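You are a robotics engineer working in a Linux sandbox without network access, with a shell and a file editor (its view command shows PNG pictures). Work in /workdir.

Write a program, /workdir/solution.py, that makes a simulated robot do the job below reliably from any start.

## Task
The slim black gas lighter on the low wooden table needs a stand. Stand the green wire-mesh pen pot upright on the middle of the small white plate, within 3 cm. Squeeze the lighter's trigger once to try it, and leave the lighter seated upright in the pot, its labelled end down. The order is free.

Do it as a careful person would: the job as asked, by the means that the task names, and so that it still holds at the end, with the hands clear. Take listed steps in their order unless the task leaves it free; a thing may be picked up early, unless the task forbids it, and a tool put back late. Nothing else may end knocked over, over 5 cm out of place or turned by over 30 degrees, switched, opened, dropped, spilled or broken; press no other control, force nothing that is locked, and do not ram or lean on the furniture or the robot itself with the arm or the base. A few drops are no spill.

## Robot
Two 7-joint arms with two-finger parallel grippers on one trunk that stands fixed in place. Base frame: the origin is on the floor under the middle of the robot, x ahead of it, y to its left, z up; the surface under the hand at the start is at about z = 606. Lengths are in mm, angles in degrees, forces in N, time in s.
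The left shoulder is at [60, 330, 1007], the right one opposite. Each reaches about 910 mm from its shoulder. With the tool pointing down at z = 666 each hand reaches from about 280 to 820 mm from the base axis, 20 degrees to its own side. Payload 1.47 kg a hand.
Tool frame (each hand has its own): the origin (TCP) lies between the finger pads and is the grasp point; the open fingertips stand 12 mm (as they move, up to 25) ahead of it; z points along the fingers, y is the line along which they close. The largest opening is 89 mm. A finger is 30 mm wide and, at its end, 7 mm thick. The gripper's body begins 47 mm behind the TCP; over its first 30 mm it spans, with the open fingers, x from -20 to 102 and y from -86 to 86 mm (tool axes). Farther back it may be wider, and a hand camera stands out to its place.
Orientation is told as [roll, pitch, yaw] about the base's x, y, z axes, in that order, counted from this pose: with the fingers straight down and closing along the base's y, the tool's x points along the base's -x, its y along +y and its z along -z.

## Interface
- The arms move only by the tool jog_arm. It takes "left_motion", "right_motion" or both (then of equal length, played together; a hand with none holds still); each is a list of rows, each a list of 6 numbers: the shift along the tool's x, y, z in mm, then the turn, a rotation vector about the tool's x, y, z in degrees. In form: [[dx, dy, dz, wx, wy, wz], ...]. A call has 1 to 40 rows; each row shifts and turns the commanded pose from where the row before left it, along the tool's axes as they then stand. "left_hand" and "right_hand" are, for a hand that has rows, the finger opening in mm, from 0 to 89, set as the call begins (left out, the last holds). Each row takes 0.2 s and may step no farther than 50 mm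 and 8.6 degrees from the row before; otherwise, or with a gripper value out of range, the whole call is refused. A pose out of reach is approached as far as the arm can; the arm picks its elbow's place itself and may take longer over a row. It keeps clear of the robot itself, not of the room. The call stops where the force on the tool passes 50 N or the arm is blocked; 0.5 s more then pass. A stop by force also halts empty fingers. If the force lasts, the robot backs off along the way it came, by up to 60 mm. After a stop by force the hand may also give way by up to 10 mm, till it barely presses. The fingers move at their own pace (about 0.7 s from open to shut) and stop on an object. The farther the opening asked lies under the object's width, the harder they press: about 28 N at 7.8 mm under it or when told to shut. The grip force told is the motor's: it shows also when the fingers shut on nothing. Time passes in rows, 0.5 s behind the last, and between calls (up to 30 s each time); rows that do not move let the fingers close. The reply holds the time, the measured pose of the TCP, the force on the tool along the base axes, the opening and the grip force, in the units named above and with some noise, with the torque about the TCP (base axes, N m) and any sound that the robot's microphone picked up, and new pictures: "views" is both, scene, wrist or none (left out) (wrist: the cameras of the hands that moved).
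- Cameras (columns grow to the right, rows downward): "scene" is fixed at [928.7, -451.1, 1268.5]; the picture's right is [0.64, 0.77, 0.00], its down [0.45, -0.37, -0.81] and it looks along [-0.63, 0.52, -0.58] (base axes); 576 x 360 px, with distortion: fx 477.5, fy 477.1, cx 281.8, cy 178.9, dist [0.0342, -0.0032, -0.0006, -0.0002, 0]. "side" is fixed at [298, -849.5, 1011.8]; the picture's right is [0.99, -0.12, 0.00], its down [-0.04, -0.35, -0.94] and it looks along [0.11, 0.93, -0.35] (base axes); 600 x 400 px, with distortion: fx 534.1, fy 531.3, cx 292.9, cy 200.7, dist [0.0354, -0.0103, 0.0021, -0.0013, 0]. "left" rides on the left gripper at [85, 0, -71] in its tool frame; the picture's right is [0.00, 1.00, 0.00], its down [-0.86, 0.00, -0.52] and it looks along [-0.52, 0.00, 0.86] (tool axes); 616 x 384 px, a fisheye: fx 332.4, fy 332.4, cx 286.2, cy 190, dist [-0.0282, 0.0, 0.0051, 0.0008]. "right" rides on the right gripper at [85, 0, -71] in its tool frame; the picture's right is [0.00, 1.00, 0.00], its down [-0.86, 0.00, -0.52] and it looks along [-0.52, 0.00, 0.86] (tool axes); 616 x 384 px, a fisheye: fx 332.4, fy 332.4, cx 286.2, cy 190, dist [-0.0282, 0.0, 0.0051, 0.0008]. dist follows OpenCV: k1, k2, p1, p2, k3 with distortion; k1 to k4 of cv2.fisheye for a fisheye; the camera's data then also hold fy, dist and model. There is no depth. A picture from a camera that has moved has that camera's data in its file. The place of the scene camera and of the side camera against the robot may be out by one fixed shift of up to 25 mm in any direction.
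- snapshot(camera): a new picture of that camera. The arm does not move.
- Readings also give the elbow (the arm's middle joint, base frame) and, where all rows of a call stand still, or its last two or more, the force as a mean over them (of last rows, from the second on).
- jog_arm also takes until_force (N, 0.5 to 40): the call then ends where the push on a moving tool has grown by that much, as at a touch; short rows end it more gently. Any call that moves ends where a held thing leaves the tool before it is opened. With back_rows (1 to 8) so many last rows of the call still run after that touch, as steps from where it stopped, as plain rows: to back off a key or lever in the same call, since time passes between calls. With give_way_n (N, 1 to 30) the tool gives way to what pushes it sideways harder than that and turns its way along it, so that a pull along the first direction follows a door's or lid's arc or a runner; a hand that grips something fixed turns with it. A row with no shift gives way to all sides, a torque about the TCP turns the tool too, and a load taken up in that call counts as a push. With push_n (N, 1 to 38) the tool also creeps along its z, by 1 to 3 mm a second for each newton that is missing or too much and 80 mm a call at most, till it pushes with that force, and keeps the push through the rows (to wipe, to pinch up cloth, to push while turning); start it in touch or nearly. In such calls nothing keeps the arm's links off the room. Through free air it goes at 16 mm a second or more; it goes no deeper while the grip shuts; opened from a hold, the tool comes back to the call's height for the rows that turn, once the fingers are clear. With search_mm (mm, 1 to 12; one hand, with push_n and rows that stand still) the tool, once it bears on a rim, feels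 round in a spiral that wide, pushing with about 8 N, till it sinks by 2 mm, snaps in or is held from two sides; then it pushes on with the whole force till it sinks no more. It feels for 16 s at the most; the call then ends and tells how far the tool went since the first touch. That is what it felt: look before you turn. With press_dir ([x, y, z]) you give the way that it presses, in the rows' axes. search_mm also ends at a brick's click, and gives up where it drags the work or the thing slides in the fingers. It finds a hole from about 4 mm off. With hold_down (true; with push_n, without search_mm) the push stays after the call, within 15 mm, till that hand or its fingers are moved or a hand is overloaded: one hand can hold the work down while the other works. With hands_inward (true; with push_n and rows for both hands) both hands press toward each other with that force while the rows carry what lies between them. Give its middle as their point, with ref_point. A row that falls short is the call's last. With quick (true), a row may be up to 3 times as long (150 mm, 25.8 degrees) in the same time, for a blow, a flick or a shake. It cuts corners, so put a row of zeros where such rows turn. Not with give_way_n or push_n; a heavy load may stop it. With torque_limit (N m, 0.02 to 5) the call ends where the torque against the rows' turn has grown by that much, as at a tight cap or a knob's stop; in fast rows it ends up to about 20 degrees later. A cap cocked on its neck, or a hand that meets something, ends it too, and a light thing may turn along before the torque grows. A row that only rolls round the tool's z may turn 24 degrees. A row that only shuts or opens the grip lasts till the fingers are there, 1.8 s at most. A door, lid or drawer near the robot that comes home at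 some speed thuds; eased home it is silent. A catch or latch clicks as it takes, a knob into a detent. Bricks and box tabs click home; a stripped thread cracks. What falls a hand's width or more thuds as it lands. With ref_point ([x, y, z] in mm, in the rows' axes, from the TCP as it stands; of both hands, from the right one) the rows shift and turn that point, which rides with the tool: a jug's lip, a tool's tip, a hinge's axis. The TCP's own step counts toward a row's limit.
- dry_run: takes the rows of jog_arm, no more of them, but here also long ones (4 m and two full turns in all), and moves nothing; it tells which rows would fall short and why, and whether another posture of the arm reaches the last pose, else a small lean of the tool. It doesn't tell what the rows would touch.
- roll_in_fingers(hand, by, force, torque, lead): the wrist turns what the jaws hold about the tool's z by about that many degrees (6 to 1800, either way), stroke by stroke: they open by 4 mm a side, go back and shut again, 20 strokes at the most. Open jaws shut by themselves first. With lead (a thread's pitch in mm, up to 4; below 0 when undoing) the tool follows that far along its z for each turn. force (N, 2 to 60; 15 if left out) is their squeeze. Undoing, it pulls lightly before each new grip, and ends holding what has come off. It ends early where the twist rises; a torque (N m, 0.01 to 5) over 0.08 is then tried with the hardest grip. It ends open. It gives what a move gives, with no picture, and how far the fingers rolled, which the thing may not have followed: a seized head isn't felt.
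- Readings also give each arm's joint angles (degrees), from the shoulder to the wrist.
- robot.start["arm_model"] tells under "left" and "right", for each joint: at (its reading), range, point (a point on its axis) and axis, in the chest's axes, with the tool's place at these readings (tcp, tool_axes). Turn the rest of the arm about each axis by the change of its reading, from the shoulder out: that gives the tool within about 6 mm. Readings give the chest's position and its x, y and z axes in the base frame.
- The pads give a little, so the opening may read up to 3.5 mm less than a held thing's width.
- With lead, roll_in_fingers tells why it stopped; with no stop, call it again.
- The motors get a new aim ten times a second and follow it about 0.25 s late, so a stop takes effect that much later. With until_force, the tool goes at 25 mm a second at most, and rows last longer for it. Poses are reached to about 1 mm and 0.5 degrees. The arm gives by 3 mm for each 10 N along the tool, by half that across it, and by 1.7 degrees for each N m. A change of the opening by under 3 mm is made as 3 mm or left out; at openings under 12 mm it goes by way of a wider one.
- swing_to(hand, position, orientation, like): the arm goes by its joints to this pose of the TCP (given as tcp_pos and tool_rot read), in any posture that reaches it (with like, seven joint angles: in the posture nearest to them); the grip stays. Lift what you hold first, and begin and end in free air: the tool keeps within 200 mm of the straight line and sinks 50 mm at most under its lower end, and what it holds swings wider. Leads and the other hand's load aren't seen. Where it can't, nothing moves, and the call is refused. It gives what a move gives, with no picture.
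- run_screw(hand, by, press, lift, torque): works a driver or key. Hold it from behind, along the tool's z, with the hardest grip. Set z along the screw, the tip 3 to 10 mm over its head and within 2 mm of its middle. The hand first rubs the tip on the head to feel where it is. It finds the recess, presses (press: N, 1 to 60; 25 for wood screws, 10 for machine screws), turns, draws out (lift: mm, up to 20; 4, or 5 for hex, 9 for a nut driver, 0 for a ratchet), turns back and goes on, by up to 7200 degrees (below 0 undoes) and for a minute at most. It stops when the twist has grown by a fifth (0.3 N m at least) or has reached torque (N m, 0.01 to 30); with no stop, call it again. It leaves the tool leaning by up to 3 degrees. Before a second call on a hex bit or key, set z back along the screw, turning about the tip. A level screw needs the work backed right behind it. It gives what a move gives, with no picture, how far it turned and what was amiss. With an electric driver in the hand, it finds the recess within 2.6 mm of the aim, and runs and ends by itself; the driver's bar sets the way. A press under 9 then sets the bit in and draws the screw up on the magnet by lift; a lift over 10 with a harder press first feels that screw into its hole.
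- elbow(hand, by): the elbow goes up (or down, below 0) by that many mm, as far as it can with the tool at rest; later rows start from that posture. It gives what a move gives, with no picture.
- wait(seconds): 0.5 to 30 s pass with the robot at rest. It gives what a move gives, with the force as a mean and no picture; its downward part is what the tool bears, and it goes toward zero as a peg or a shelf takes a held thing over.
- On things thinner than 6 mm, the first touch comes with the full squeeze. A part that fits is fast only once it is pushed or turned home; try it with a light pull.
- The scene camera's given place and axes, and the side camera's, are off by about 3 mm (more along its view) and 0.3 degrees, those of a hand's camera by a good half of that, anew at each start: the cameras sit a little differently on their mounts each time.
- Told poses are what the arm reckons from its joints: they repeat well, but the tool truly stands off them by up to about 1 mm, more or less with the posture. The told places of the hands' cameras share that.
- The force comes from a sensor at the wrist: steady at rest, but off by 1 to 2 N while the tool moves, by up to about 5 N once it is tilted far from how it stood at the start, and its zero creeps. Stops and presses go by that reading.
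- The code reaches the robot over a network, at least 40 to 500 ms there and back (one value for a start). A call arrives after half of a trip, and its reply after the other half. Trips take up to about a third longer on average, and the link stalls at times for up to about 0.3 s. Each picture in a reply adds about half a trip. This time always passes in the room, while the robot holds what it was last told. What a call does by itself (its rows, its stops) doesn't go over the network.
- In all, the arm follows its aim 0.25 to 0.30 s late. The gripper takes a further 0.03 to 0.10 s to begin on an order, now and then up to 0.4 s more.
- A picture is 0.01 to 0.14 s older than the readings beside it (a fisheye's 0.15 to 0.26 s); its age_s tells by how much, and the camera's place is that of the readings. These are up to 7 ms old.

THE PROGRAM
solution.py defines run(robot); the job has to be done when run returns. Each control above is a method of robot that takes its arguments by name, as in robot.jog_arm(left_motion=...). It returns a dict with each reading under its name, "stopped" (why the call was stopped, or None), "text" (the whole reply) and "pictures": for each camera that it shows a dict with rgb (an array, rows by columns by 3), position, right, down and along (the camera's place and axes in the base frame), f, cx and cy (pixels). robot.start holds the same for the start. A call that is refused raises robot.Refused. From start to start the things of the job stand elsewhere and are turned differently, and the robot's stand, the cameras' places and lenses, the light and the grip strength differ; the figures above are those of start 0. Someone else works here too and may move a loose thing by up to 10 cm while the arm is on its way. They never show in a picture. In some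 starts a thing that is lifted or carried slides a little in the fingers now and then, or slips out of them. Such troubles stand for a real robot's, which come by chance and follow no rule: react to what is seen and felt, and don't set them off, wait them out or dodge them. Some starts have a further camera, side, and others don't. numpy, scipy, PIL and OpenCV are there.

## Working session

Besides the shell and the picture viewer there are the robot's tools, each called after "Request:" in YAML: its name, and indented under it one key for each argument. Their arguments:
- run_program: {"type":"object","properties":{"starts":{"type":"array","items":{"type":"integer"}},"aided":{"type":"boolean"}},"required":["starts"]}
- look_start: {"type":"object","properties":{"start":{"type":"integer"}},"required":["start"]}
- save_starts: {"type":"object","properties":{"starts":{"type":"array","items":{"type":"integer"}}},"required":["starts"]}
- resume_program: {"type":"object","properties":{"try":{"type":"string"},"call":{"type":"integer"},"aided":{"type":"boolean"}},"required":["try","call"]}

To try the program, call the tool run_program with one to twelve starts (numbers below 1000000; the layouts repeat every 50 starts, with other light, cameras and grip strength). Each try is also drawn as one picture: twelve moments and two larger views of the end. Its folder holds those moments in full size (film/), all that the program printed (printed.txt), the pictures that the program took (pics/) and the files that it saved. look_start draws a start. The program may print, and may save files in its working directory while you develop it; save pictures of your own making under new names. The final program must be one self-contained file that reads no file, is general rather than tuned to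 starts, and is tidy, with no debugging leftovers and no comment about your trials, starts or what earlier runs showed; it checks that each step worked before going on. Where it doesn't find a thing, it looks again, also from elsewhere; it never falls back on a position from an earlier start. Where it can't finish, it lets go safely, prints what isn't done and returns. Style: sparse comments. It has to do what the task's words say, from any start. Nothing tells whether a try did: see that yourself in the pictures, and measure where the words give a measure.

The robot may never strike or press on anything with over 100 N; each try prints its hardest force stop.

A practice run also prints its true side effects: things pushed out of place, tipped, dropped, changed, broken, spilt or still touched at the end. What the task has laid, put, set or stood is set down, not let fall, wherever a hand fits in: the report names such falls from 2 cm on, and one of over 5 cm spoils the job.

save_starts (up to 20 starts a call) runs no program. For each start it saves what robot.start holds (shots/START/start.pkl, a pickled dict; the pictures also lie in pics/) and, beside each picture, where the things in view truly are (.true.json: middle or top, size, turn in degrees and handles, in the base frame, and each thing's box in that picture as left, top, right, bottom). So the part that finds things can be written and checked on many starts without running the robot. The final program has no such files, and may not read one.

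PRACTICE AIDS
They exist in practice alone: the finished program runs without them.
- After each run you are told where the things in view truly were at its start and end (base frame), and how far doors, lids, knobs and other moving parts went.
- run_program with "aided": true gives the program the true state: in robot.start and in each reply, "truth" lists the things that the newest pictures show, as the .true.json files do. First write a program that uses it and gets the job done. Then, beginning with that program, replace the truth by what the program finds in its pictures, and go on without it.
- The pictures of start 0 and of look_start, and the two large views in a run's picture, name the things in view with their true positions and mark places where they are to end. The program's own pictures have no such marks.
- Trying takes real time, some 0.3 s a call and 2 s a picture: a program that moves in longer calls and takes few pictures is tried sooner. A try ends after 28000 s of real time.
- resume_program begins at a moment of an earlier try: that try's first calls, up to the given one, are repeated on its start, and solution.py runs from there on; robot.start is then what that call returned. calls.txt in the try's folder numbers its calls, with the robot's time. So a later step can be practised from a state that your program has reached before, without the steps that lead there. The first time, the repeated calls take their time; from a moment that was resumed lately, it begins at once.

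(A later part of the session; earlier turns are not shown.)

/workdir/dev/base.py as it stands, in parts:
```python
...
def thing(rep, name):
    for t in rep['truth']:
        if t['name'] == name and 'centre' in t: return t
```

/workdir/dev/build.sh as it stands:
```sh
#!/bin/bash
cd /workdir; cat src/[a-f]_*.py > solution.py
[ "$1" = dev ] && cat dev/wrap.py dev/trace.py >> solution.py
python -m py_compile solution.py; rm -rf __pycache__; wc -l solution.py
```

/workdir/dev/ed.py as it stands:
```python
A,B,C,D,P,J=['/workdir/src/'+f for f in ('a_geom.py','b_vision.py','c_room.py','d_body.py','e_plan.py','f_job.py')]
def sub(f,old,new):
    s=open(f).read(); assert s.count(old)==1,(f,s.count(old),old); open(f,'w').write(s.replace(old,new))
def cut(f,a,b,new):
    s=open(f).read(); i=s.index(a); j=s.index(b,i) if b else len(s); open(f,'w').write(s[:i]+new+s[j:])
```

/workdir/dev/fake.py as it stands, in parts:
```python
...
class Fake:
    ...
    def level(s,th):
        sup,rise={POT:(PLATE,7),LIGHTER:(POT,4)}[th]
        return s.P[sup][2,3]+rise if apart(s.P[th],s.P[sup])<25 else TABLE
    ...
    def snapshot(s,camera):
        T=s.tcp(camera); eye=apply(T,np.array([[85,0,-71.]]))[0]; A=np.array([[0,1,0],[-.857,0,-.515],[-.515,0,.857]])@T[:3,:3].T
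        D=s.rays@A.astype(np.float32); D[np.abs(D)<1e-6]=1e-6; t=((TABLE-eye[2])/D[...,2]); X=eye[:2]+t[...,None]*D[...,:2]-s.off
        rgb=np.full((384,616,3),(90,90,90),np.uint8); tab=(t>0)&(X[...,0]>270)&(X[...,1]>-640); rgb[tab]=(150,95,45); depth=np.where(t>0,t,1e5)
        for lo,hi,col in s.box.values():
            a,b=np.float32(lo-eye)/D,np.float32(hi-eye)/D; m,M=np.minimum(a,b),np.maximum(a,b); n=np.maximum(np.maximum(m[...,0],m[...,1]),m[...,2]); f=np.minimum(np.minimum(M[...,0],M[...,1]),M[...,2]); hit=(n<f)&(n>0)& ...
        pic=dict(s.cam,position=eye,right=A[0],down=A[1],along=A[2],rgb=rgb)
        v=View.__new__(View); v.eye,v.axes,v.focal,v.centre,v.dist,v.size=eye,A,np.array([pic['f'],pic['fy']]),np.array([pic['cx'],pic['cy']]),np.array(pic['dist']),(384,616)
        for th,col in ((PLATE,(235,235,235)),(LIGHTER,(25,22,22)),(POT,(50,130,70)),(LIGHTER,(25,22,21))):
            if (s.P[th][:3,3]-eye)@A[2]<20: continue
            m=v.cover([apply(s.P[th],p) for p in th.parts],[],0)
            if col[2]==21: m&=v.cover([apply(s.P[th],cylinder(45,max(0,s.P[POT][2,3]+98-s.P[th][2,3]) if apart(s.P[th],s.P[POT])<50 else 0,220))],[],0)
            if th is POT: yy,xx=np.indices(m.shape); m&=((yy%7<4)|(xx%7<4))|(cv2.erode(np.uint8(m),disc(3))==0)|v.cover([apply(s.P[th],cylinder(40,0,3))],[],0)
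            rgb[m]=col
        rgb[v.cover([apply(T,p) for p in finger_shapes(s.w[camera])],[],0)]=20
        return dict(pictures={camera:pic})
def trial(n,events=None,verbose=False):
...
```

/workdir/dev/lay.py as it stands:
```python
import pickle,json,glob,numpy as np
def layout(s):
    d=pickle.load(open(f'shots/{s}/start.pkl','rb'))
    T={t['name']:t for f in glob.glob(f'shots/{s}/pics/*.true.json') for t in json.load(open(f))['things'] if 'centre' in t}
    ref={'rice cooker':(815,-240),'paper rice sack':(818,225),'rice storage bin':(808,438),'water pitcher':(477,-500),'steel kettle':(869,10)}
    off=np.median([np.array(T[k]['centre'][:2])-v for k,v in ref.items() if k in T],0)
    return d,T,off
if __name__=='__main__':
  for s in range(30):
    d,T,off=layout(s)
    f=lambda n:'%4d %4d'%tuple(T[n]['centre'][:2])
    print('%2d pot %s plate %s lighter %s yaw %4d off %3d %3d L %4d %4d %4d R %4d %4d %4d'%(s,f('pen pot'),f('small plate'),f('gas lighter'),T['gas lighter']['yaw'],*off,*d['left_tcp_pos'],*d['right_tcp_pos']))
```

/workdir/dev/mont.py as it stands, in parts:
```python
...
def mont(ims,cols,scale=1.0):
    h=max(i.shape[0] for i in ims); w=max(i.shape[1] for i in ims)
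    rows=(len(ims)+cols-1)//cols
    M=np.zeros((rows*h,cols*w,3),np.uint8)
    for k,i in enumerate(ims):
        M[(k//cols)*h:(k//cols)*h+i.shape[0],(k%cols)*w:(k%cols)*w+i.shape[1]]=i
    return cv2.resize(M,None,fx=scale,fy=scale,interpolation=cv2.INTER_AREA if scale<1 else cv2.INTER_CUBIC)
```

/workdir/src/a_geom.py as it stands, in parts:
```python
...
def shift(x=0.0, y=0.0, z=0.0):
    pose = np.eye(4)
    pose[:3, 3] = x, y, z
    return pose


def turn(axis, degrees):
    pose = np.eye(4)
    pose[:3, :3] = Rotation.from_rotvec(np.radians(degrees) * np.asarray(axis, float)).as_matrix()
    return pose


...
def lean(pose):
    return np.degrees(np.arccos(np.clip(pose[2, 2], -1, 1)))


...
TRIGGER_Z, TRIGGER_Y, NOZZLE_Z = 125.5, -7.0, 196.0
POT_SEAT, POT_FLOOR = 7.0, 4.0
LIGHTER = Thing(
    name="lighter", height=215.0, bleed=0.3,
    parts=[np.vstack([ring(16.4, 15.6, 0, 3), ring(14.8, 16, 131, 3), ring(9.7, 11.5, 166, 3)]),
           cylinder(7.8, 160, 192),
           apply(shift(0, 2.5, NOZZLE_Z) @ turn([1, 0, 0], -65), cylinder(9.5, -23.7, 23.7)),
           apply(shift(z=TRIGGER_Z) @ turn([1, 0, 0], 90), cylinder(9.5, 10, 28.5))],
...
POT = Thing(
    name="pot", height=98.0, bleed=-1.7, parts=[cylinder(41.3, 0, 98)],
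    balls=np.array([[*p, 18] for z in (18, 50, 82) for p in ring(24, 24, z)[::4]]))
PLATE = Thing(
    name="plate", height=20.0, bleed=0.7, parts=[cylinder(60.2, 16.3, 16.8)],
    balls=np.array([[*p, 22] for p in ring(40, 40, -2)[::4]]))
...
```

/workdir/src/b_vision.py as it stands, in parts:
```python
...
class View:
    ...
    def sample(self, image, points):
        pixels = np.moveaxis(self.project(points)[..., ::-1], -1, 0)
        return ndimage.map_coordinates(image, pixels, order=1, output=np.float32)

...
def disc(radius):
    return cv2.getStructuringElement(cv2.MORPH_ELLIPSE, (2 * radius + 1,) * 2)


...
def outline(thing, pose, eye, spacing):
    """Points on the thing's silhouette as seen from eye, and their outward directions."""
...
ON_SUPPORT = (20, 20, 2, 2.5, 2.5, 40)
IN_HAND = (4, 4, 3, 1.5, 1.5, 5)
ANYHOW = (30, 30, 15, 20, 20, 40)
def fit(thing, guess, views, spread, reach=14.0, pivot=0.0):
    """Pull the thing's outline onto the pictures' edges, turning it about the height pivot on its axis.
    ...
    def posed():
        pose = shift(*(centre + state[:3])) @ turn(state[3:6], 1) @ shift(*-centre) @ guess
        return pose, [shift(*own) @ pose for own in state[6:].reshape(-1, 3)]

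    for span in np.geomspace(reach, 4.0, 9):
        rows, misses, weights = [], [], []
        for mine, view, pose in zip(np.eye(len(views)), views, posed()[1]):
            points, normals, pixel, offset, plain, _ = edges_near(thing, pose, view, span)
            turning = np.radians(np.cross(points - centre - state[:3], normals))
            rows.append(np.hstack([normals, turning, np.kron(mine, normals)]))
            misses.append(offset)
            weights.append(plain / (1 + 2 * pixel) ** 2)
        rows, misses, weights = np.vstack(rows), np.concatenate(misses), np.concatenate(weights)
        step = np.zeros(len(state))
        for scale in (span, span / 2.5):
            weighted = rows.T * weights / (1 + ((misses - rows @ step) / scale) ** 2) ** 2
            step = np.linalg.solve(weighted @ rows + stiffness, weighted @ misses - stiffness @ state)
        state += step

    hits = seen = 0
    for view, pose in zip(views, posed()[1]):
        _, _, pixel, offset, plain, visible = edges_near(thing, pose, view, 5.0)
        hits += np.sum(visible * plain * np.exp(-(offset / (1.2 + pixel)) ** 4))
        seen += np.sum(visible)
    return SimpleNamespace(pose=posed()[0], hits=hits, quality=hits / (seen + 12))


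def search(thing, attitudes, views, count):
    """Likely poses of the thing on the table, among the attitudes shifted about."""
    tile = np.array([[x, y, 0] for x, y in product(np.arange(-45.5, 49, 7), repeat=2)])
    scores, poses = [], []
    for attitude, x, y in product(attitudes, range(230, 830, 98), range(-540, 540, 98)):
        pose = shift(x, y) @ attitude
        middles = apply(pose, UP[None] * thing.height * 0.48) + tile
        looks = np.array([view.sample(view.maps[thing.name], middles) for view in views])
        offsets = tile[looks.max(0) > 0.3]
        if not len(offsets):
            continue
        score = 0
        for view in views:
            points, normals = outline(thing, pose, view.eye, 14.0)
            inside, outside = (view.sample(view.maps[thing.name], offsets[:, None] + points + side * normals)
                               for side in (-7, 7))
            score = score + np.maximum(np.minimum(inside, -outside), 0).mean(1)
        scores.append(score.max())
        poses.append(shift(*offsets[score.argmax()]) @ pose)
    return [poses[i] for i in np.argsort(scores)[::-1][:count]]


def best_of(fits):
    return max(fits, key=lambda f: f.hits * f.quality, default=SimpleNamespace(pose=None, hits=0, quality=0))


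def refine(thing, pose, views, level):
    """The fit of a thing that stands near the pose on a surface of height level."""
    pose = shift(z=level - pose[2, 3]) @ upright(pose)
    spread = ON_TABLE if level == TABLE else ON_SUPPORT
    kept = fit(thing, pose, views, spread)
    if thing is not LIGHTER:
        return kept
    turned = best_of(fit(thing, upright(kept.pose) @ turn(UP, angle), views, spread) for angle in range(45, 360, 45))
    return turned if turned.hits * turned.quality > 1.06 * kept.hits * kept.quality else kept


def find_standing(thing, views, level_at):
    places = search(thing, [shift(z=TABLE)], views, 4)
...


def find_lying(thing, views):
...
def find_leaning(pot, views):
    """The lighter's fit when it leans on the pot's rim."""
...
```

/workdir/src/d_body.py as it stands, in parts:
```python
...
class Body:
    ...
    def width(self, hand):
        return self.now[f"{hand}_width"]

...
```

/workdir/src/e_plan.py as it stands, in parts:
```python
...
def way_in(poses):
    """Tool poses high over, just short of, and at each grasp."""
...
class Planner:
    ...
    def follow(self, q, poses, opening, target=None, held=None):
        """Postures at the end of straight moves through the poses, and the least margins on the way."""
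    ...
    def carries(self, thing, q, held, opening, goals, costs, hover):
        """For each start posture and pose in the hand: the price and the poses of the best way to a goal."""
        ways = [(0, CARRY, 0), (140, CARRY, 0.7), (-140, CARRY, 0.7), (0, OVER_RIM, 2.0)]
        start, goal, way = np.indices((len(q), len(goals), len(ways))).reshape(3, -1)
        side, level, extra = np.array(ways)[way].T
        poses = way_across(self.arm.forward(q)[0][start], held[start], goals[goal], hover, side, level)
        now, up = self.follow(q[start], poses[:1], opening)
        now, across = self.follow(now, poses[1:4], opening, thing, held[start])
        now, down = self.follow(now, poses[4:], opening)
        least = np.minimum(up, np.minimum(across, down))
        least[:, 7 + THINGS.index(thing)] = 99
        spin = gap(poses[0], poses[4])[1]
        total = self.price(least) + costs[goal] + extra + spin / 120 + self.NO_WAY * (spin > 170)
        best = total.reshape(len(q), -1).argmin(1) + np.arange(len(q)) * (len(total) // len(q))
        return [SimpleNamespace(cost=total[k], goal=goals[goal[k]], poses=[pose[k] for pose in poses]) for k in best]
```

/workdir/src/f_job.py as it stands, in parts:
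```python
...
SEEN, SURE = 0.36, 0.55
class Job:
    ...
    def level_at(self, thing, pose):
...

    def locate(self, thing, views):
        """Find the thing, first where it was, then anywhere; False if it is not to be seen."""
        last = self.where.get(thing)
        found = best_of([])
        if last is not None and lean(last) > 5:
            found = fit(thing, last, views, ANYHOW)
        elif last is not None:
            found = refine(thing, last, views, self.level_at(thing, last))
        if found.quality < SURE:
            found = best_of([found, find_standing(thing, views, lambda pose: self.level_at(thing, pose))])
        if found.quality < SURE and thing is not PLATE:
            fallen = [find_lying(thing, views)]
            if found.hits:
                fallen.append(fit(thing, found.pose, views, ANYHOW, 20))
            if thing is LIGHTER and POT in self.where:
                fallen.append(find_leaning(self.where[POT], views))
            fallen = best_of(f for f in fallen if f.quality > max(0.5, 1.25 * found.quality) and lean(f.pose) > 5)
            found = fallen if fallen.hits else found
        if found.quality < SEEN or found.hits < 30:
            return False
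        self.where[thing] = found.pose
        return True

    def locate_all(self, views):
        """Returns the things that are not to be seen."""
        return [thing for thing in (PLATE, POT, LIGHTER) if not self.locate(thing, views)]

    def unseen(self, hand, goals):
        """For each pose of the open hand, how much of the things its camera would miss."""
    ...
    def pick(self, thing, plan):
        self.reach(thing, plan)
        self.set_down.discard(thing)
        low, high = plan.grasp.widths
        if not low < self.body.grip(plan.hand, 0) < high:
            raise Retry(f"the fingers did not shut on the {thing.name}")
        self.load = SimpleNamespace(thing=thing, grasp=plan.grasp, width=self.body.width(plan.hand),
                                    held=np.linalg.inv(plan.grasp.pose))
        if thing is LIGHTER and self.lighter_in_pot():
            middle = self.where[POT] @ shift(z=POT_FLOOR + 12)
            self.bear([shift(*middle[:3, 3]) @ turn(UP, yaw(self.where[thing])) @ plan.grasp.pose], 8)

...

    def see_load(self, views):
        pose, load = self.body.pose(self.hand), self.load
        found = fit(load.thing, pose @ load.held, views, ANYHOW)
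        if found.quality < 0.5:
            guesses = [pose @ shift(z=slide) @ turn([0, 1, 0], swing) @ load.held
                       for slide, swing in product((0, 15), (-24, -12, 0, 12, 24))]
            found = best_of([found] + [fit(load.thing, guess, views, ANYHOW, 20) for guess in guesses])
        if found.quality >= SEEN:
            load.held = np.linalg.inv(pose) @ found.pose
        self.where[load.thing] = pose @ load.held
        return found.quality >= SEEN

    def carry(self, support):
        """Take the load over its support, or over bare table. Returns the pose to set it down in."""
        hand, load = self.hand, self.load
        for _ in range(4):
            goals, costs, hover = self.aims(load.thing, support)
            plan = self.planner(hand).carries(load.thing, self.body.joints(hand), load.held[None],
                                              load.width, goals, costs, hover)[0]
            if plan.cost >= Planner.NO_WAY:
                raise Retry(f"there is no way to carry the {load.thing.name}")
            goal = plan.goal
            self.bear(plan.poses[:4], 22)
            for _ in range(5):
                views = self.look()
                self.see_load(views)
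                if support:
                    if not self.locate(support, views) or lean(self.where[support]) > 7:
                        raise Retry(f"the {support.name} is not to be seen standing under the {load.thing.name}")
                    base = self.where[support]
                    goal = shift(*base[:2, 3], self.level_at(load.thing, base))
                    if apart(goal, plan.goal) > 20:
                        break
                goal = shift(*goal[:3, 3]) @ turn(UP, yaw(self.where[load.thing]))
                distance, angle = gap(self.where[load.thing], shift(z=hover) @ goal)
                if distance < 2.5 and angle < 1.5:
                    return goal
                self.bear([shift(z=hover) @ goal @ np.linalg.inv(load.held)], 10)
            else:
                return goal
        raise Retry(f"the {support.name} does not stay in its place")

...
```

```bash
cd /workdir && cat > /tmp/e.py <<'EOF'
exec(open('dev/ed.py').read())
sub(A,"POT_SEAT, POT_FLOOR = 7.0, 4.0","POT_SEAT, POT_FLOOR = 8.0, 4.5")
sub(B,"IN_HAND = (4, 4, 3, 1.5, 1.5, 5)","IN_HAND = (4, 4, 3, 0.8, 0.8, 4)")
sub(B,"    return SimpleNamespace(pose=posed()[0], hits=hits, quality=hits / (seen + 12))","    quality = hits / (seen + 12)\n    return SimpleNamespace(pose=posed()[0], hits=hits, quality=quality, score=hits * quality)")
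sub(B,"max(fits, key=lambda f: f.hits * f.quality, default=SimpleNamespace(pose=None, hits=0, quality=0))","max(fits, key=lambda f: f.score, default=SimpleNamespace(pose=None, hits=0, quality=0, score=0))")
sub(B,"turned.hits * turned.quality > 1.06 * kept.hits * kept.quality","turned.score > 1.06 * kept.score")
cut(J,"    def see_load(","    def carry(",'''    def see_load(self, views):
        """Find how the load sits in the fingers: as it was taken, unless it has plainly slid."""
        pose, load = self.body.pose(self.hand), self.load
        pivot = load.grasp.pose[2, 3]
        found = fit(load.thing, pose @ load.taken, views, IN_HAND, 10, pivot)
        guesses = [pose @ shift(z=slide) @ turn([0, 1, 0], swing) @ load.taken
                   for slide, swing in product((0, 15), (-24, -12, 0, 12, 24))]
        slid = best_of(fit(load.thing, guess, views, ANYHOW, 16, pivot) for guess in guesses)
        if slid.quality >= SEEN and slid.score > 1.25 * found.score:
            found, load.taken = slid, np.linalg.inv(pose) @ slid.pose
        if found.quality >= SEEN:
            load.held = np.linalg.inv(pose) @ found.pose
        self.where[load.thing] = pose @ load.held
        return found.quality >= SEEN

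''')
sub(J,'''        self.load = SimpleNamespace(thing=thing, grasp=plan.grasp, width=self.body.width(plan.hand),
                                    held=np.linalg.inv(plan.grasp.pose))''','''        held = np.linalg.inv(plan.grasp.pose)
        self.load = SimpleNamespace(thing=thing, grasp=plan.grasp, width=self.body.width(plan.hand),
                                    taken=held, held=held)''')
sub(J,"if distance < 2.5 and angle < 1.5:","if distance < 1.5 and angle < 1.2:")
sub(J,"if last is not None and lean(last) > 5:","if last is not None and lean(last) > 8:")
sub(J,"and lean(f.pose) > 5)","and lean(f.pose) > 8)")
EOF
python /tmp/e.py; sed -i 's/{POT:(PLATE,7),LIGHTER:(POT,4)}/{POT:(PLATE,8),LIGHTER:(POT,4.5)}/' dev/fake.py; cat dev/dbg2.py; (python dev/fake.py 0 6 8 & python dev/fake.py 21 14 3; wait)
```

```text
import sys; sys.path.insert(0,'dev')
exec(open('dev/fake.py').read().split("if __name__")[0])
import time as _time
class SPY: log=[]
exec(open('dev/trace.py').read())
_F=Fake.__init__
def _init(s,*a): global FK; FK=s; _F(s,*a)
Fake.__init__=_init
def _truth(th):
    P=FK.P[th]; return dict(centre=apply(P,np.array([[0,2 if th is LIGHTER else 0,th.height/2]]))[0],tilt=round(lean(P)),yaw=yaw(P))
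if __name__=='__main__':
  for n in map(int,sys.argv[1:]): trial(n,verbose=True)
 0 pR15/5 lL30/7 lL62/3 | err 2 4 clicks 1 t115 cpu17 jm10  OK 
21 pR15/4 pR15/9 lL0/2 lR52/3 | err 3 3 clicks 1 t130 cpu25 jm10  Looking again: the pot is not where it was. OK 
 6 pR0/2 lL0/2 lL52/3 | err 1 3 clicks 1 t112 cpu15 jm-25 rJ7@48 OK 
14 pR0/1 lL30/12 lL52/3 | err 1 5 clicks 1 t116 cpu17 jm2 lJ7@0 bin 2@61/b4 OK 
 8 pR15/6 lL15/2 pR12/1 lL15/1 lL15/1 lL52/3 | err 1 3 clicks 1 t198 cpu29 jm13  Looking again: the pot is not to be seen standing under the lighter. Looking again: the pot is not to be seen standing under the lighter. OK 
 3 pL0/2 lL45/13 lR52/3 lR52/3 lR52/3 lR52/3 | err 1 4 clicks 0 t308 cpu111 jm12  bin 21@55/b1 Looking again: the lighter is not to be seen under the hand. Looking again: the lighter is not to be seen under the hand. Looking again: the lighter is not to be seen under the hand. Looking again: the lighter is not to be seen under the hand. Looking again: the lighter is not to be seen under the h
```

```bash
cd /workdir && cat > /tmp/e.py <<'EOF'
exec(open('dev/ed.py').read())
sub(B,"            turning = np.radians(np.cross(points - centre - state[:3], normals))\n","""            turning = np.radians(np.cross(points - centre - state[:3], normals))
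            if thing is not LIGHTER:
                turning -= np.outer(turning @ pose[:3, 2], pose[:3, 2])
""")
EOF
python /tmp/e.py; (python dev/dbg2.py 8 > /tmp/a.txt & timeout 100 python dev/dbg2.py 3 > /tmp/b.txt; wait); cut -c1-130 /tmp/a.txt | sed -n '14,34p'; echo; cut -c1-130 /tmp/b.txt | sed -n '22,36p'
```

```text
  locate True plate at [347, 46, 616] lean 0.0 | err [0.1, 0.1, -0.0] tilt 0 q0.91 h122 n1 (0.0s)
  see_load True pot at [347, 46, 687] lean 0.0 | err [0.6, 2.6, 1.0] tilt 0 best q0.90 n11 slid [2.9 0.3] (0.2s)
  locate True plate at [347, 46, 616] lean 0.0 | err [0.1, 0.1, 0.0] tilt 0 q0.91 h122 n1 (0.0s)
  locate True plate at [347, 46, 616] lean 0.0 | err [0.0, 0.0, 0.0] tilt 0 q0.92 h149 n1 (0.0s)
  locate True pot at [344, 44, 666] lean 1.5 | err [-2.6, 0.4, 2.7] tilt 0 q0.48 h120 n15 (0.4s)
  locate True lighter at [419, 188, 714] lean 0.0 | err [0.1, -0.1, 0.0] tilt 0 dyaw -1 q0.95 h234 n8 (0.2s)
  plan_pick lighter->pot left cost 1.5 tilt 15 (1.4s)
  locate True lighter at [419, 188, 714] lean 0.0 | err [-0.0, -0.1, 0.0] tilt 0 dyaw 0 q0.93 h173 n8 (0.2s)
  see_load True lighter at [343, 46, 849] lean 0.1 | err [-0.0, 0.1, 0.5] tilt 0 dyaw 2 best q0.88 n11 slid [0.5 1.4] (0.3s)
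  locate True pot at [349, 44, 664] lean 2.1 | err [2.3, 0.9, 0.9] tilt 0 q0.43 h97 n15 (0.4s)
  see_load True lighter at [349, 48, 847] lean 0.1 | err [-0.0, -0.0, 0.2] tilt 0 dyaw 1 best q0.87 n11 slid [0.3 1.1] (0.3s)
  locate True pot at [348, 45, 664] lean 2.0 | err [1.8, 1.3, 1.3] tilt 0 q0.42 h96 n15 (0.4s)
  locate True plate at [347, 46, 616] lean 0.0 | err [0.0, 0.1, -0.0] tilt 0 q0.82 h150 n1 (0.0s)
  locate True pot at [347, 43, 665] lean 86.5 | err [0.5, -0.5, 2.3] tilt 0 q0.51 h129 n15 (0.4s)
  locate True lighter at [349, 30, 714] lean 0.0 | err [0.2, -17.9, -12.5] tilt 0 dyaw -0 q0.67 h70 n8 (0.2s)
  plan_pick lighter->None left cost 1.3 tilt 0 (1.2s)
  locate True lighter at [349, 49, 714] lean 0.0 | err [0.1, 0.7, -12.4] tilt 0 dyaw 180 q0.58 h50 n8 (0.2s)
Looking again: the lighter is not where it was.
  locate True plate at [347, 46, 616] lean 0.0 | err [0.0, 0.1, -0.0] tilt 0 q0.82 h150 n1 (0.0s)
  locate True pot at [347, 43, 666] lean 87.9 | err [0.4, -0.4, 2.7] tilt 0 q0.51 h130 n15 (0.4s)
  locate True lighter at [349, 54, 714] lean 0.0 | err [0.2, 5.2, -12.4] tilt 0 dyaw -180 q0.68 h71 n8 (0.2s)

  see_load True lighter at [346, -214, 847] lean 0.0 | err [0.1, -0.1, 0.1] tilt 0 dyaw -0 best q0.89 n11 slid [0.2 0.2] (0.3s)
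  locate True pot at [346, -211, 664] lean 3.6 | err [0.4, -1.6, 1.2] tilt 0 q0.55 h67 n15 (0.4s)
  locate True plate at [346, -210, 616] lean 0.0 | err [-0.1, -0.1, -0.0] tilt 0 q0.80 h127 n1 (0.0s)
  locate True pot at [347, -209, 663] lean 4.5 | err [0.8, 0.1, -0.5] tilt 0 q0.39 h92 n15 (0.4s)
  locate True lighter at [346, -214, 726] lean 0.1 | err [-0.3, -0.0, -0.1] tilt 0 dyaw -0 q0.77 h45 n8 (0.2s)
  locate False lighter at [346, -214, 726] lean 0.1 | err [-0.3, -0.0, -0.1] tilt 0 dyaw -0 best q0.47 n81 (5.2s)
Looking again: the lighter is not to be seen under the hand.
  locate True plate at [346, -210, 616] lean 0.0 | err [-0.1, -0.1, -0.0] tilt 0 q0.80 h127 n1 (0.0s)
  locate True pot at [347, -209, 663] lean 4.6 | err [0.7, 0.2, -0.4] tilt 0 q0.39 h92 n15 (0.4s)
  locate True lighter at [346, -214, 726] lean 0.1 | err [-0.3, -0.0, -0.1] tilt 0 dyaw -0 q0.77 h45 n8 (0.2s)
  locate False lighter at [346, -214, 726] lean 0.1 | err [-0.3, -0.0, -0.1] tilt 0 dyaw -0 best q0.47 n81 (5.2s)
Looking again: the lighter is not to be seen under the hand.
  locate True plate at [346, -210, 616] lean 0.0 | err [-0.1, -0.1, -0.0] tilt 0 q0.80 h127 n1 (0.0s)
  locate True pot at [347, -209, 663] lean 4.8 | err [0.8, 0.3, -0.4] tilt 0 q0.39 h90 n15 (0.4s)
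  locate True lighter at [346, -214, 726] lean 0.1 | err [-0.3, -0.0, -0.0] tilt 0 dyaw -0 q0.77 h45 n8 (0.2s)
```

```bash
cd /workdir && cat > /tmp/e.py <<'EOF'
exec(open('dev/ed.py').read())
sub(B,"def search(",'''def fills(thing, pose, views):
    """Whether the thing's colour is where it should be, even if its edges are lost in the background."""
    values = []
    for view in views:
        points, normals = outline(thing, pose, view.eye, 3.0)
        values.extend(view.sample(view.maps[thing.name], points - 5 * normals))
    return np.sum(np.greater(values, 0)) > 30 + 6 * np.sum(np.less(values, 0))


def search(''')
cut(J,"    def locate(","    def locate_all",'''    def locate(self, thing, views):
        """Find the thing, first where it was, then anywhere; False if it is not to be seen."""
        last = self.where.get(thing)
        found = best_of([])
        if last is not None and lean(last) > 8:
            found = fit(thing, last, views, ANYHOW)
        elif last is not None:
            found = refine(thing, last, views, self.level_at(thing, last))
        if found.quality < SURE and last is not None and fills(thing, last, views):
            if found.quality >= SEEN and found.hits >= 30:
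                self.where[thing] = found.pose
            return True
        if found.quality < SURE:
            found = best_of([found, find_standing(thing, views, lambda pose: self.level_at(thing, pose))])
        if found.quality < SURE and thing is not PLATE:
            fallen = [find_lying(thing, views)]
            if found.hits:
                fallen.append(fit(thing, found.pose, views, ANYHOW, 20))
            if thing is LIGHTER and POT in self.where:
                fallen.append(find_leaning(self.where[POT], views))
            fallen = best_of(f for f in fallen if f.quality > max(0.5, 1.3 * found.quality) and lean(f.pose) > 8)
            found = fallen if fallen.hits else found
        if found.quality < SEEN or found.hits < 30:
            return False
        self.where[thing] = found.pose
        return True

''')
sub('dev/fake.py',"            if th is POT: yy,xx","            if th is POT: m=cv2.erode(np.uint8(m),disc(2))>0\n            if th is POT: yy,xx")
EOF
python /tmp/e.py; (timeout 200 python dev/fake.py 8 21 & timeout 200 python dev/fake.py 3; wait)
cat > dev/t4.py <<'EOF'
exec(open('dev/fake.py').read().split("if __name__")[0])
np.set_printoptions(precision=0,suppress=True,linewidth=160)
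_j=Fake.jog_arm; _s=Fake.swing_to
def j(s,**k):
    r=_j(s,**k); h='left' if 'left_motion' in k else 'right'
    if 30<s.t<56: print('jog %.0f'%s.t,h,np.array(r[h+'_tcp_pos']),np.array(r[h+'_tool_rot']),np.array(r[h+'_joint angles']))
    return r
Fake.jog_arm=j
r=trial(6); print(np.degrees(r.arms['right'].limits).T)
EOF
python dev/t4.py
```

```text
 8 pR15/6 lL15/1 lR52/4 | err 0 0 clicks 1 t98 cpu10 jm13  OK 
 3 pL0/2 lL45/13 lL62/3 | err 0 1 clicks 1 t115 cpu11 jm12  bin 21@53/b1 OK 
21 pR15/4 lL0/2 lR52/3 | err 0 1 clicks 1 t112 cpu16 jm-5 rJ7@48 OK 
 6 pR0/2 lL0/2 lL52/3 | err 0 0 clicks 1 t109 cpu11 jm-24 rJ7@46 jog 33 right [ 431. -320.  694.] [ 0.  0. 30.] [ 49.  29. -39. 144.  56.  22. 111.] jog 34 right [ 431. -320.  694.] [ 0.  0. 30.] [ 49.  29. -39. 144.  56.  22. 111.] jog 38 right [407. -79. 726.] [-0. -0. 30.] [ 83.  30. -43. 135.  43.  30. 155.] jog 40 right [407. -79. 711.] [-0. -0. 30.] [ 81.  
[[-175. -116. -175.   32. -175.  -95. -175.]
 [ 175.  118.  175.  165.  175.  178.  175.]]
```

```bash
cd /workdir && cat > /tmp/e.py <<'EOF'
exec(open('dev/ed.py').read())
sub(P,"now, down = self.follow(now, poses[4:], opening)","now, down = self.follow(now, way_in(poses[4])[::-1], opening)")
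EOF
python /tmp/e.py; (timeout 200 python dev/fake.py 6 & timeout 200 python dev/fake.py 21; wait); dev/build.sh dev
cat > dev/lg.sh <<'EOF'
#!/bin/bash
# condensed log
sed 's/ J \[[^]]*\]//; s/  */ /g; s/locate True//; s/, /,/g; s/jog_a //; s/stopped in row.*changed.*/TOUCH/; s/ ([0-9]\.[0-9]s)//; s/\[\([-0-9,]*\)\]/\1/; s/ lean 0.0//; s/ tilt 0 / /' /workdir/runs/$1/log.txt | cut -c1-${2:-125}
EOF
chmod +x dev/lg.sh
```

```text
 6 pR0/2 lL0/2 lL52/3 | err 0 0 clicks 1 t106 cpu11 jm10  OK 
21 pR15/5 lL0/2 lR52/3 | err 0 0 clicks 1 t105 cpu17 jm10  OK 
1182 solution.py
```

Request:
run_program:
  starts: [53,64,2]
  aided: true

```text
start 53: the program ran to its end; ended at 165 s after 90 calls; force stops 0; side effects: none; picture: runs/010_start53/film.png
truly, at the start (base frame, mm): pen pot middle [509.0, -170.0, 655.0], turned 12.0 degrees; small plate middle [346.0, -210.0, 616.0], turned 139.0 degrees; gas lighter middle [664.0, 277.0, 714.0], turned -1.0 degrees; gas lighter trigger middle [663.0, 252.0, 731.0], slid to -0.0 (shut 0.0, open 2.0); pen pot top [509.0, -170.0, 610.0], turned 12.0 degrees; rice cooker menu key middle [663.0, -240.0, 756.0], slid to -0.0 (shut 0.0, open 2.0); rice cooker cook key middle [704.0, -301.0, 768.0], slid to -0.0 (shut 0.0, open 2.0); rice cooker stop key middle [704.0, -179.0, 768.0], slid to -0.0 (shut 0.0, open 2.0); water pitcher lid middle [450.0, -500.0, 832.0], turned to -0.0 degrees (shut 0.0, open 100.0); rice cooker lid release button middle [784.0, -240.0, 790.0], slid to -0.0 (shut 0.0, open 2.0); large measuring beaker middle [672.0, 440.0, 1108.0], turned 0.0 degrees; water pitcher middle [477.0, -500.0, 719.0], turned 0.0 degrees; rice cooker middle [815.0, -240.0, 693.0], turned -90.0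 degrees; rice cooker lid middle [863.0, -240.0, 766.0], turned to 1.1 degrees (shut 0.0, open 85.0); brown rice bag middle [715.0, 438.0, 719.0], turned 0.0 degrees; rice bin lid middle [808.0, 438.0, 999.0], turned 0.0 degrees
truly, at the end (base frame, mm): pen pot middle [346.0, -210.0, 664.0], turned -81.0 degrees; small plate middle [346.0, -210.0, 616.0], turned 138.0 degrees; gas lighter middle [346.0, -213.0, 726.0], turned -150.0 degrees; gas lighter trigger middle [333.0, -191.0, 743.0], slid to -0.0 (shut 0.0, open 2.0); pen pot top [347.0, -210.0, 619.0], turned -81.0 degrees; water pitcher lid middle [450.0, -500.0, 832.0], turned to -0.0 degrees (shut 0.0, open 100.0); water pitcher middle [477.0, -500.0, 719.0], turned 0.0 degrees; large measuring beaker middle [672.0, 440.0, 1108.0], turned 0.0 degrees; rice cooker menu key middle [663.0, -240.0, 756.0], slid to -0.0 (shut 0.0, open 2.0); rice cooker cook key middle [704.0, -301.0, 768.0], slid to -0.0 (shut 0.0, open 2.0)
truly, parts that move: gas lighter trigger slides from 0 (shut) to 2 (open) mm: -0 at the start, -0 to 1.8 on the way, -0 at the end; rice cooker menu key slides from 0 (shut) to 2 (open) mm: -0 at the start, -0 to -0 on the way, -0 at the end; rice cooker cook key slides from 0 (shut) to 2 (open) mm: -0 at the start, -0 to -0 on the way, -0 at the end; rice cooker stop key slides from 0 (shut) to 2 (open) mm: -0 at the start, -0 to -0 on the way, -0 at the end; water pitcher lid turns from 0 (shut) to 100 (open) degrees: -0 at the start, -0 to -0 on the way, -0 at the end; rice cooker lid release button slides from 0 (shut) to 2 (open) mm: -0 at the start, -0 to -0 on the way, -0 at the end; rice cooker lid turns from 0 (shut) to 85 (open) degrees: 1.1 at the start, 1.1 to 1.1 on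 the way, 1.1 at the end
The job is done.
cpu 16 s, 91 calls

start 64: the program ran to its end; ended at 137 s after 83 calls; force stops 0; side effects: none; picture: runs/010_start64/film.png
truly, at the start (base frame, mm): pen pot middle [477.0, -182.0, 655.0], turned 14.0 degrees; small plate middle [522.0, 184.0, 616.0], turned -117.0 degrees; gas lighter middle [664.0, 245.0, 714.0], turned -120.0 degrees; gas lighter trigger middle [642.0, 258.0, 731.0], slid to -0.0 (shut 0.0, open 2.0); pen pot top [477.0, -182.0, 610.0], turned 14.0 degrees; rice cooker menu key middle [663.0, -240.0, 756.0], slid to -0.0 (shut 0.0, open 2.0); rice cooker stop key middle [704.0, -179.0, 768.0], slid to -0.0 (shut 0.0, open 2.0); rice cooker cook key middle [704.0, -301.0, 768.0], slid to -0.0 (shut 0.0, open 2.0); rice cooker lid release button middle [784.0, -240.0, 790.0], slid to -0.0 (shut 0.0, open 2.0); large measuring beaker middle [672.0, 440.0, 1108.0], turned 0.0 degrees; water pitcher lid middle [450.0, -500.0, 832.0], turned to -0.0 degrees (shut 0.0, open 100.0); rice cooker middle [815.0, -240.0, 693.0], turned -90.0 degrees; water pitcher middle [477.0, -500.0, 719.0], turned 0.0 degrees; rice cooker lid middle [863.0, -240.0, 766.0], turned to 1.1 degrees (shut 0.0, open 85.0); brown rice bag middle [715.0, 438.0, 719.0], turned 0.0 degrees; rice bin lid middle [808.0, 438.0, 999.0], turned 0.0 degrees
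truly, at the end (base frame, mm): pen pot middle [522.0, 183.0, 664.0], turned 49.0 degrees; small plate middle [522.0, 183.0, 616.0], turned -117.0 degrees; gas lighter middle [522.0, 184.0, 726.0], turned -150.0 degrees; gas lighter trigger middle [509.0, 206.0, 743.0], slid to -0.0 (shut 0.0, open 2.0); pen pot top [522.0, 182.0, 619.0], turned 49.0 degrees; water pitcher lid middle [450.0, -500.0, 832.0], turned to -0.0 degrees (shut 0.0, open 100.0); large measuring beaker middle [672.0, 440.0, 1108.0], turned 0.0 degrees; water pitcher middle [477.0, -500.0, 719.0], turned 0.0 degrees; rice cooker menu key middle [663.0, -240.0, 756.0], slid to -0.0 (shut 0.0, open 2.0); brown rice bag middle [715.0, 438.0, 719.0], turned 0.0 degrees; rice bin lid middle [808.0, 438.0, 999.0], turned 0.0 degrees
truly, parts that move: gas lighter trigger slides from 0 (shut) to 2 (open) mm: -0 at the start, -0 to 1.8 on the way, -0 at the end; rice cooker menu key slides from 0 (shut) to 2 (open) mm: -0 at the start, -0 to -0 on the way, -0 at the end; rice cooker stop key slides from 0 (shut) to 2 (open) mm: -0 at the start, -0 to -0 on the way, -0 at the end; rice cooker cook key slides from 0 (shut) to 2 (open) mm: -0 at the start, -0 to -0 on the way, -0 at the end; rice cooker lid release button slides from 0 (shut) to 2 (open) mm: -0 at the start, -0 to -0 on the way, -0 at the end; water pitcher lid turns from 0 (shut) to 100 (open) degrees: -0 at the start, -0 to -0 on the way, -0 at the end; rice cooker lid turns from 0 (shut) to 85 (open) degrees: 1.1 at the start, 1.1 to 1.1 on the way, 1.1 at the end
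The job is done.
cpu 15 s, 84 calls

start 2: the program ran to its end; ended at 157 s after 86 calls; force stops 0; side effects: bench plate was pushed out of place; picture: runs/010_start2/film.png
truly, at the start (base frame, mm): pen pot middle [494.0, -235.0, 655.0], turned 68.0 degrees; small plate middle [520.0, 14.0, 616.0], turned -67.0 degrees; gas lighter middle [581.0, 242.0, 714.0], turned -57.0 degrees; gas lighter trigger middle [559.0, 228.0, 731.0], slid to -0.0 (shut 0.0, open 2.0); pen pot top [494.0, -235.0, 610.0], turned 68.0 degrees; rice cooker menu key middle [663.0, -240.0, 756.0], slid to -0.0 (shut 0.0, open 2.0); rice cooker stop key middle [704.0, -179.0, 768.0], slid to -0.0 (shut 0.0, open 2.0); rice cooker cook key middle [704.0, -301.0, 768.0], slid to -0.0 (shut 0.0, open 2.0); rice cooker lid release button middle [784.0, -240.0, 790.0], slid to -0.0 (shut 0.0, open 2.0); water pitcher lid middle [450.0, -500.0, 832.0], turned to -0.0 degrees (shut 0.0, open 100.0); paper rice sack middle [818.0, 225.0, 815.0], turned -12.0 degrees; large measuring beaker middle [672.0, 440.0, 1108.0], turned 0.0 degrees; rice cooker middle [815.0, -240.0, 693.0], turned -90.0 degrees; rice bin lid middle [808.0, 438.0, 999.0], turned 0.0 degrees; water pitcher middle [477.0, -500.0, 719.0], turned 0.0 degrees; brown rice bag middle [715.0, 438.0, 719.0], turned 0.0 degrees
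truly, at the end (base frame, mm): pen pot middle [540.0, 102.0, 664.0], turned 68.0 degrees; small plate middle [540.0, 102.0, 616.0], turned -80.0 degrees; gas lighter middle [541.0, 100.0, 726.0], turned -60.0 degrees; gas lighter trigger middle [519.0, 87.0, 743.0], slid to -0.0 (shut 0.0, open 2.0); pen pot top [540.0, 103.0, 619.0], turned 68.0 degrees; water pitcher lid middle [450.0, -500.0, 832.0], turned to -0.0 degrees (shut 0.0, open 100.0); large measuring beaker middle [672.0, 440.0, 1108.0], turned 0.0 degrees; water pitcher middle [477.0, -500.0, 719.0], turned 0.0 degrees; rice cooker menu key middle [663.0, -240.0, 756.0], slid to -0.0 (shut 0.0, open 2.0); brown rice bag middle [715.0, 438.0, 719.0], turned 0.0 degrees; rice bin lid middle [808.0, 438.0, 999.0], turned 0.0 degrees; rice cooker cook key middle [704.0, -301.0, 768.0], slid to -0.0 (shut 0.0, open 2.0)
truly, parts that move: gas lighter trigger slides from 0 (shut) to 2 (open) mm: -0 at the start, -0 to 1.8 on the way, -0 at the end; rice cooker menu key slides from 0 (shut) to 2 (open) mm: -0 at the start, -0 to -0 on the way, -0 at the end; rice cooker stop key slides from 0 (shut) to 2 (open) mm: -0 at the start, -0 to -0 on the way, -0 at the end; rice cooker cook key slides from 0 (shut) to 2 (open) mm: -0 at the start, -0 to -0 on the way, -0 at the end; rice cooker lid release button slides from 0 (shut) to 2 (open) mm: -0 at the start, -0 to -0 on the way, -0 at the end; water pitcher lid turns from 0 (shut) to 100 (open) degrees: -0 at the start, -0 to -0 on the way, -0 at the end; rice cooker lid turns from 0 (shut) to 85 (open) degrees: 1.1 at the start, 1.1 to 1.1 on the way, 1.1 at the end
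The job is done.
cpu 15 s, 87 calls
```

```bash
cd /workdir; dev/lg.sh 010_start2 | sed -n '12,50p'; ls runs/010_start2 runs/010_start2/film
```

```text
 #12 t26 swing r 400,-320,965 w 88.9 F [0.1,0.4,0.4]
  plate at 519,12,616 | err [-1.2,-2.0,0.0] q0.92 h621 n1
  pot at 494,-237,655 | err [-0.1,-2.5,0.1] q0.60 h333 n1
  lighter at 579,241,713 lean 0.1 | err [-1.8,-1.1,-0.6] dyaw 0 q0.76 h440 n8
 #15 t30 swing l 400,340,964 w 88.9 F [-0.3,-0.1,-0.1]
 #16 t31 swing r 330,-340,965 w 88.9 F [0.2,0.5,0.1]
 plan_pick pot->plate right cost 1.3 tilt 0
 #17 t35 swing r 460,-218,920 w 88.9 F [0.0,0.3,0.4]
 #18 t37 r 460,-218,920 w 35.9 F [0.1,0.4,0.5]
 #19 t40 r 461,-218,754 w 35.9 F [-0.1,0.0,0.8]
  pot at 496,-235,655 | err [1.5,-0.2,-0.1] q0.79 h106 n1
 #22 t42 r 461,-216,754 w 35.9 F [0.2,0.1,0.4]
  pot at 496,-235,655 | err [1.6,-0.2,-0.1] q0.78 h107 n1
 #25 t46 r 461,-216,695 w 35.9 F [0.2,0.0,0.7]
 #26 t48 r 460,-216,695 w 6.8 F [-0.1,0.0,1.1]
 #27 t52 r 485,32,726 w 6.8 F [-0.2,-0.8,1.8]
 see_load True pot at 520,11,655 lean 3.1 | err [2.5,-0.2,-2.5] tilt 3 best q0.61 n11 slid [33.1 2.9]
  plate at 540,101,616 | err [0.2,-2.3,0.0] q0.90 h113 n6
 #30 t56 r 506,117,758 w 6.8 F [0.3,0.0,-0.3]
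 see_load True pot at 540,100,686 lean 0.1 | err [1.9,-0.2,-2.7] tilt 1 best q0.63 n11 slid [33.2 3. ]
  plate at 541,101,616 | err [0.6,-1.8,-0.1] q0.93 h153 n1
 #33 t59 r 506,118,759 w 6.8 F [0.1,0.1,-0.3]
 see_load True pot at 540,101,687 lean 0.2 | err [2.0,0.3,-2.2] tilt 1 best q0.62 n11 slid [33.2 3. ]
  plate at 540,101,616 | err [0.3,-1.8,-0.0] q0.93 h154 n1
 #36 t62 r 507,119,744 w 6.8 F [0.0,0.0,-0.9]
 #37 t64 r 506,119,734 w 6.8 F [0.8,0.7,1.2] TOUCH
 #38 t66 r 507,119,734 w 35.9 F [0.0,0.0,0.8]
 #39 t68 r 506,115,794 w 35.9 F [-0.1,0.0,0.3]
 #40 t70 r 507,116,920 w 35.9 F [0.2,0.1,0.4]
 #41 t72 r 507,116,920 w 88.9 F [0.1,0.0,0.4]
 #42 t75 swing r 329,-340,965 w 88.9 F [-0.2,0.5,0.7]
  plate at 538,101,616 | err [-1.6,-1.5,0.0] q0.90 h175 n1
  pot at 538,100,663 lean 1.1 | err [-1.6,-1.5,-0.5] tilt 1 q0.64 h163 n1
  lighter at 579,241,713 | err [-2.0,-0.7,-0.5] dyaw 0 q0.72 h163 n8
 plan_pick lighter->pot left cost 3.2 tilt 15
 #45 t85 swing l 566,233,920 w 88.9 F [-0.2,-0.3,-0.1]
 #46 t86 l 566,233,920 w 52.0 F [-0.2,-0.1,-0.1]
 #47 t88 l 566,232,861 w 52.0 F [0.0,-0.4,-0.4]
  lighter at 578,239,714 lean 0.1 | err [-3.2,-2.7,-0.3] dyaw -0 q0.81 h165 n8
runs/010_start2:
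calls.txt
film
film.png
log.pkl
log.txt
pics
printed.txt
solution.py

runs/010_start2/film:
00_0s.png
01_11s.png
02_26s.png
03_42s.png
04_53s.png
05_64s.png
06_76s.png
07_91s.png
08_104s.png
09_127s.png
10_143s.png
11_157s.png
```

```bash
cd /workdir && sed -n '24,32p' runs/010_start2/calls.txt | cut -c1-220; dev/lg.sh 010_start2 | sed -n '51,66p'; python - <<'EOF'
import cv2,sys,pickle,numpy as np
sys.path.insert(0,'dev'); from mont import mont
L=pickle.load(open('runs/010_start2/log.pkl','rb'))
print(L[27][2]['text'][:900])
ims=[cv2.imread('runs/010_start2/film/04_53s.png'),np.ascontiguousarray(L[29][2]['pictures']['right']['rgb'][:,:,::-1])]
print([i.shape for i in ims]); ims[0]=cv2.resize(ims[0],(616,384))
cv2.imwrite('v/a.png',mont(ims,2,1.0))
EOF
```

```text
24 42.5 s snapshot
25 46.4 s jog_arm
26 48.2 s jog_arm
27 52.5 s jog_arm
28 52.8 s snapshot
29 53.2 s snapshot
30 56.3 s jog_arm
31 56.6 s snapshot
32 57.0 s snapshot
 #50 t91 l 565,231,861 w 52.0 F [0.0,-0.2,-0.2]
  lighter at 578,239,714 lean 0.1 | err [-3.1,-2.6,-0.3] dyaw 0 q0.81 h164 n8
 #53 t96 l 578,240,804 w 52.0 F [-0.1,0.0,0.0]
 #54 t97 l 578,240,804 w 21.6 F [-0.1,-0.1,-0.1]
 #55 t101 l 540,102,936 w 21.6 F [-0.1,-0.2,-1.5]
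 see_load True lighter at 538,101,846 lean 0.2 | err [-3.4,-3.4,3.7] tilt 1 dyaw 0 best q0.66 n11 slid [2.4 0.2]
  pot at 538,99,664 lean 0.6 | err [-2.3,-2.7,-0.2] tilt 1 q0.59 h119 n1
 #58 t104 l 542,102,936 w 21.6 F [-0.2,-0.3,-1.5]
 see_load True lighter at 539,100,846 lean 0.2 | err [-3.8,-3.1,3.3] tilt 1 dyaw 0 best q0.65 n11 slid [2.7 0.2]
  pot at 538,99,664 lean 0.7 | err [-2.4,-3.1,-0.1] tilt 1 q0.61 h122 n1
 #61 t111 l 540,101,826 w 21.6 F [-0.1,-0.4,-1.5]
 #62 t113 l 540,101,820 w 21.6 F [-0.3,-0.3,0.2] TOUCH
 #63 t115 l 540,101,820 w 52.0 F [-0.2,-0.3,-0.1]
 #64 t118 l 526,93,877 w 52.0 F [-0.2,-0.2,0.0]
 #65 t119 l 527,94,920 w 52.0 F [-0.1,-0.2,-0.3]
 #66 t121 l 527,94,920 w 88.9 F [0.0,-0.3,-0.1]
time_s: 52.5
left_tcp_pos: [400.2, 339.9, 964.5]
left_tool_rot: [-0.1, 2.9, 0.1]
left_ft_force: [0.0, -0.2, -0.2]
left_mean force: [0.02, -0.29, -0.14]
left_moment: [0.03, 0.0, 0.0]
left_width: 88.9
left_gripper_force: 0.1
left_joint angles: [-53.0, -32.7, 44.3, 137.9, 22.8, 71.4, 157.7]
left_elbow: [13.0, 207.0, 1273.9]
right_tcp_pos: [485.4, 32.4, 725.5]
right_tool_rot: [0.0, 0.2, 59.9]
right_ft_force: [-0.2, -0.8, 1.8]
right_mean force: [-0.27, -1.03, 3.25]
right_moment: [-0.04, -0.05, -0.03]
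right_width: 6.8
right_gripper_force: 28.1
right_joint angles: [-100.9, -49.5, 136.2, 103.7, 46.2, 46.7, 131.6]
right_elbow: [142.1, -94.1, 1168.8]
right joints allow a turn about the tool's z of: [50.0, -330.0]
chest position: [-0.1, 0.0, 1006.9]
chest axes: [[1.0, 0.0, 0.0], [0.0, 1.0, 0.0], [0.0, 0.0, 1.0]]
[(400, 640, 3), (384, 616, 3)]
```

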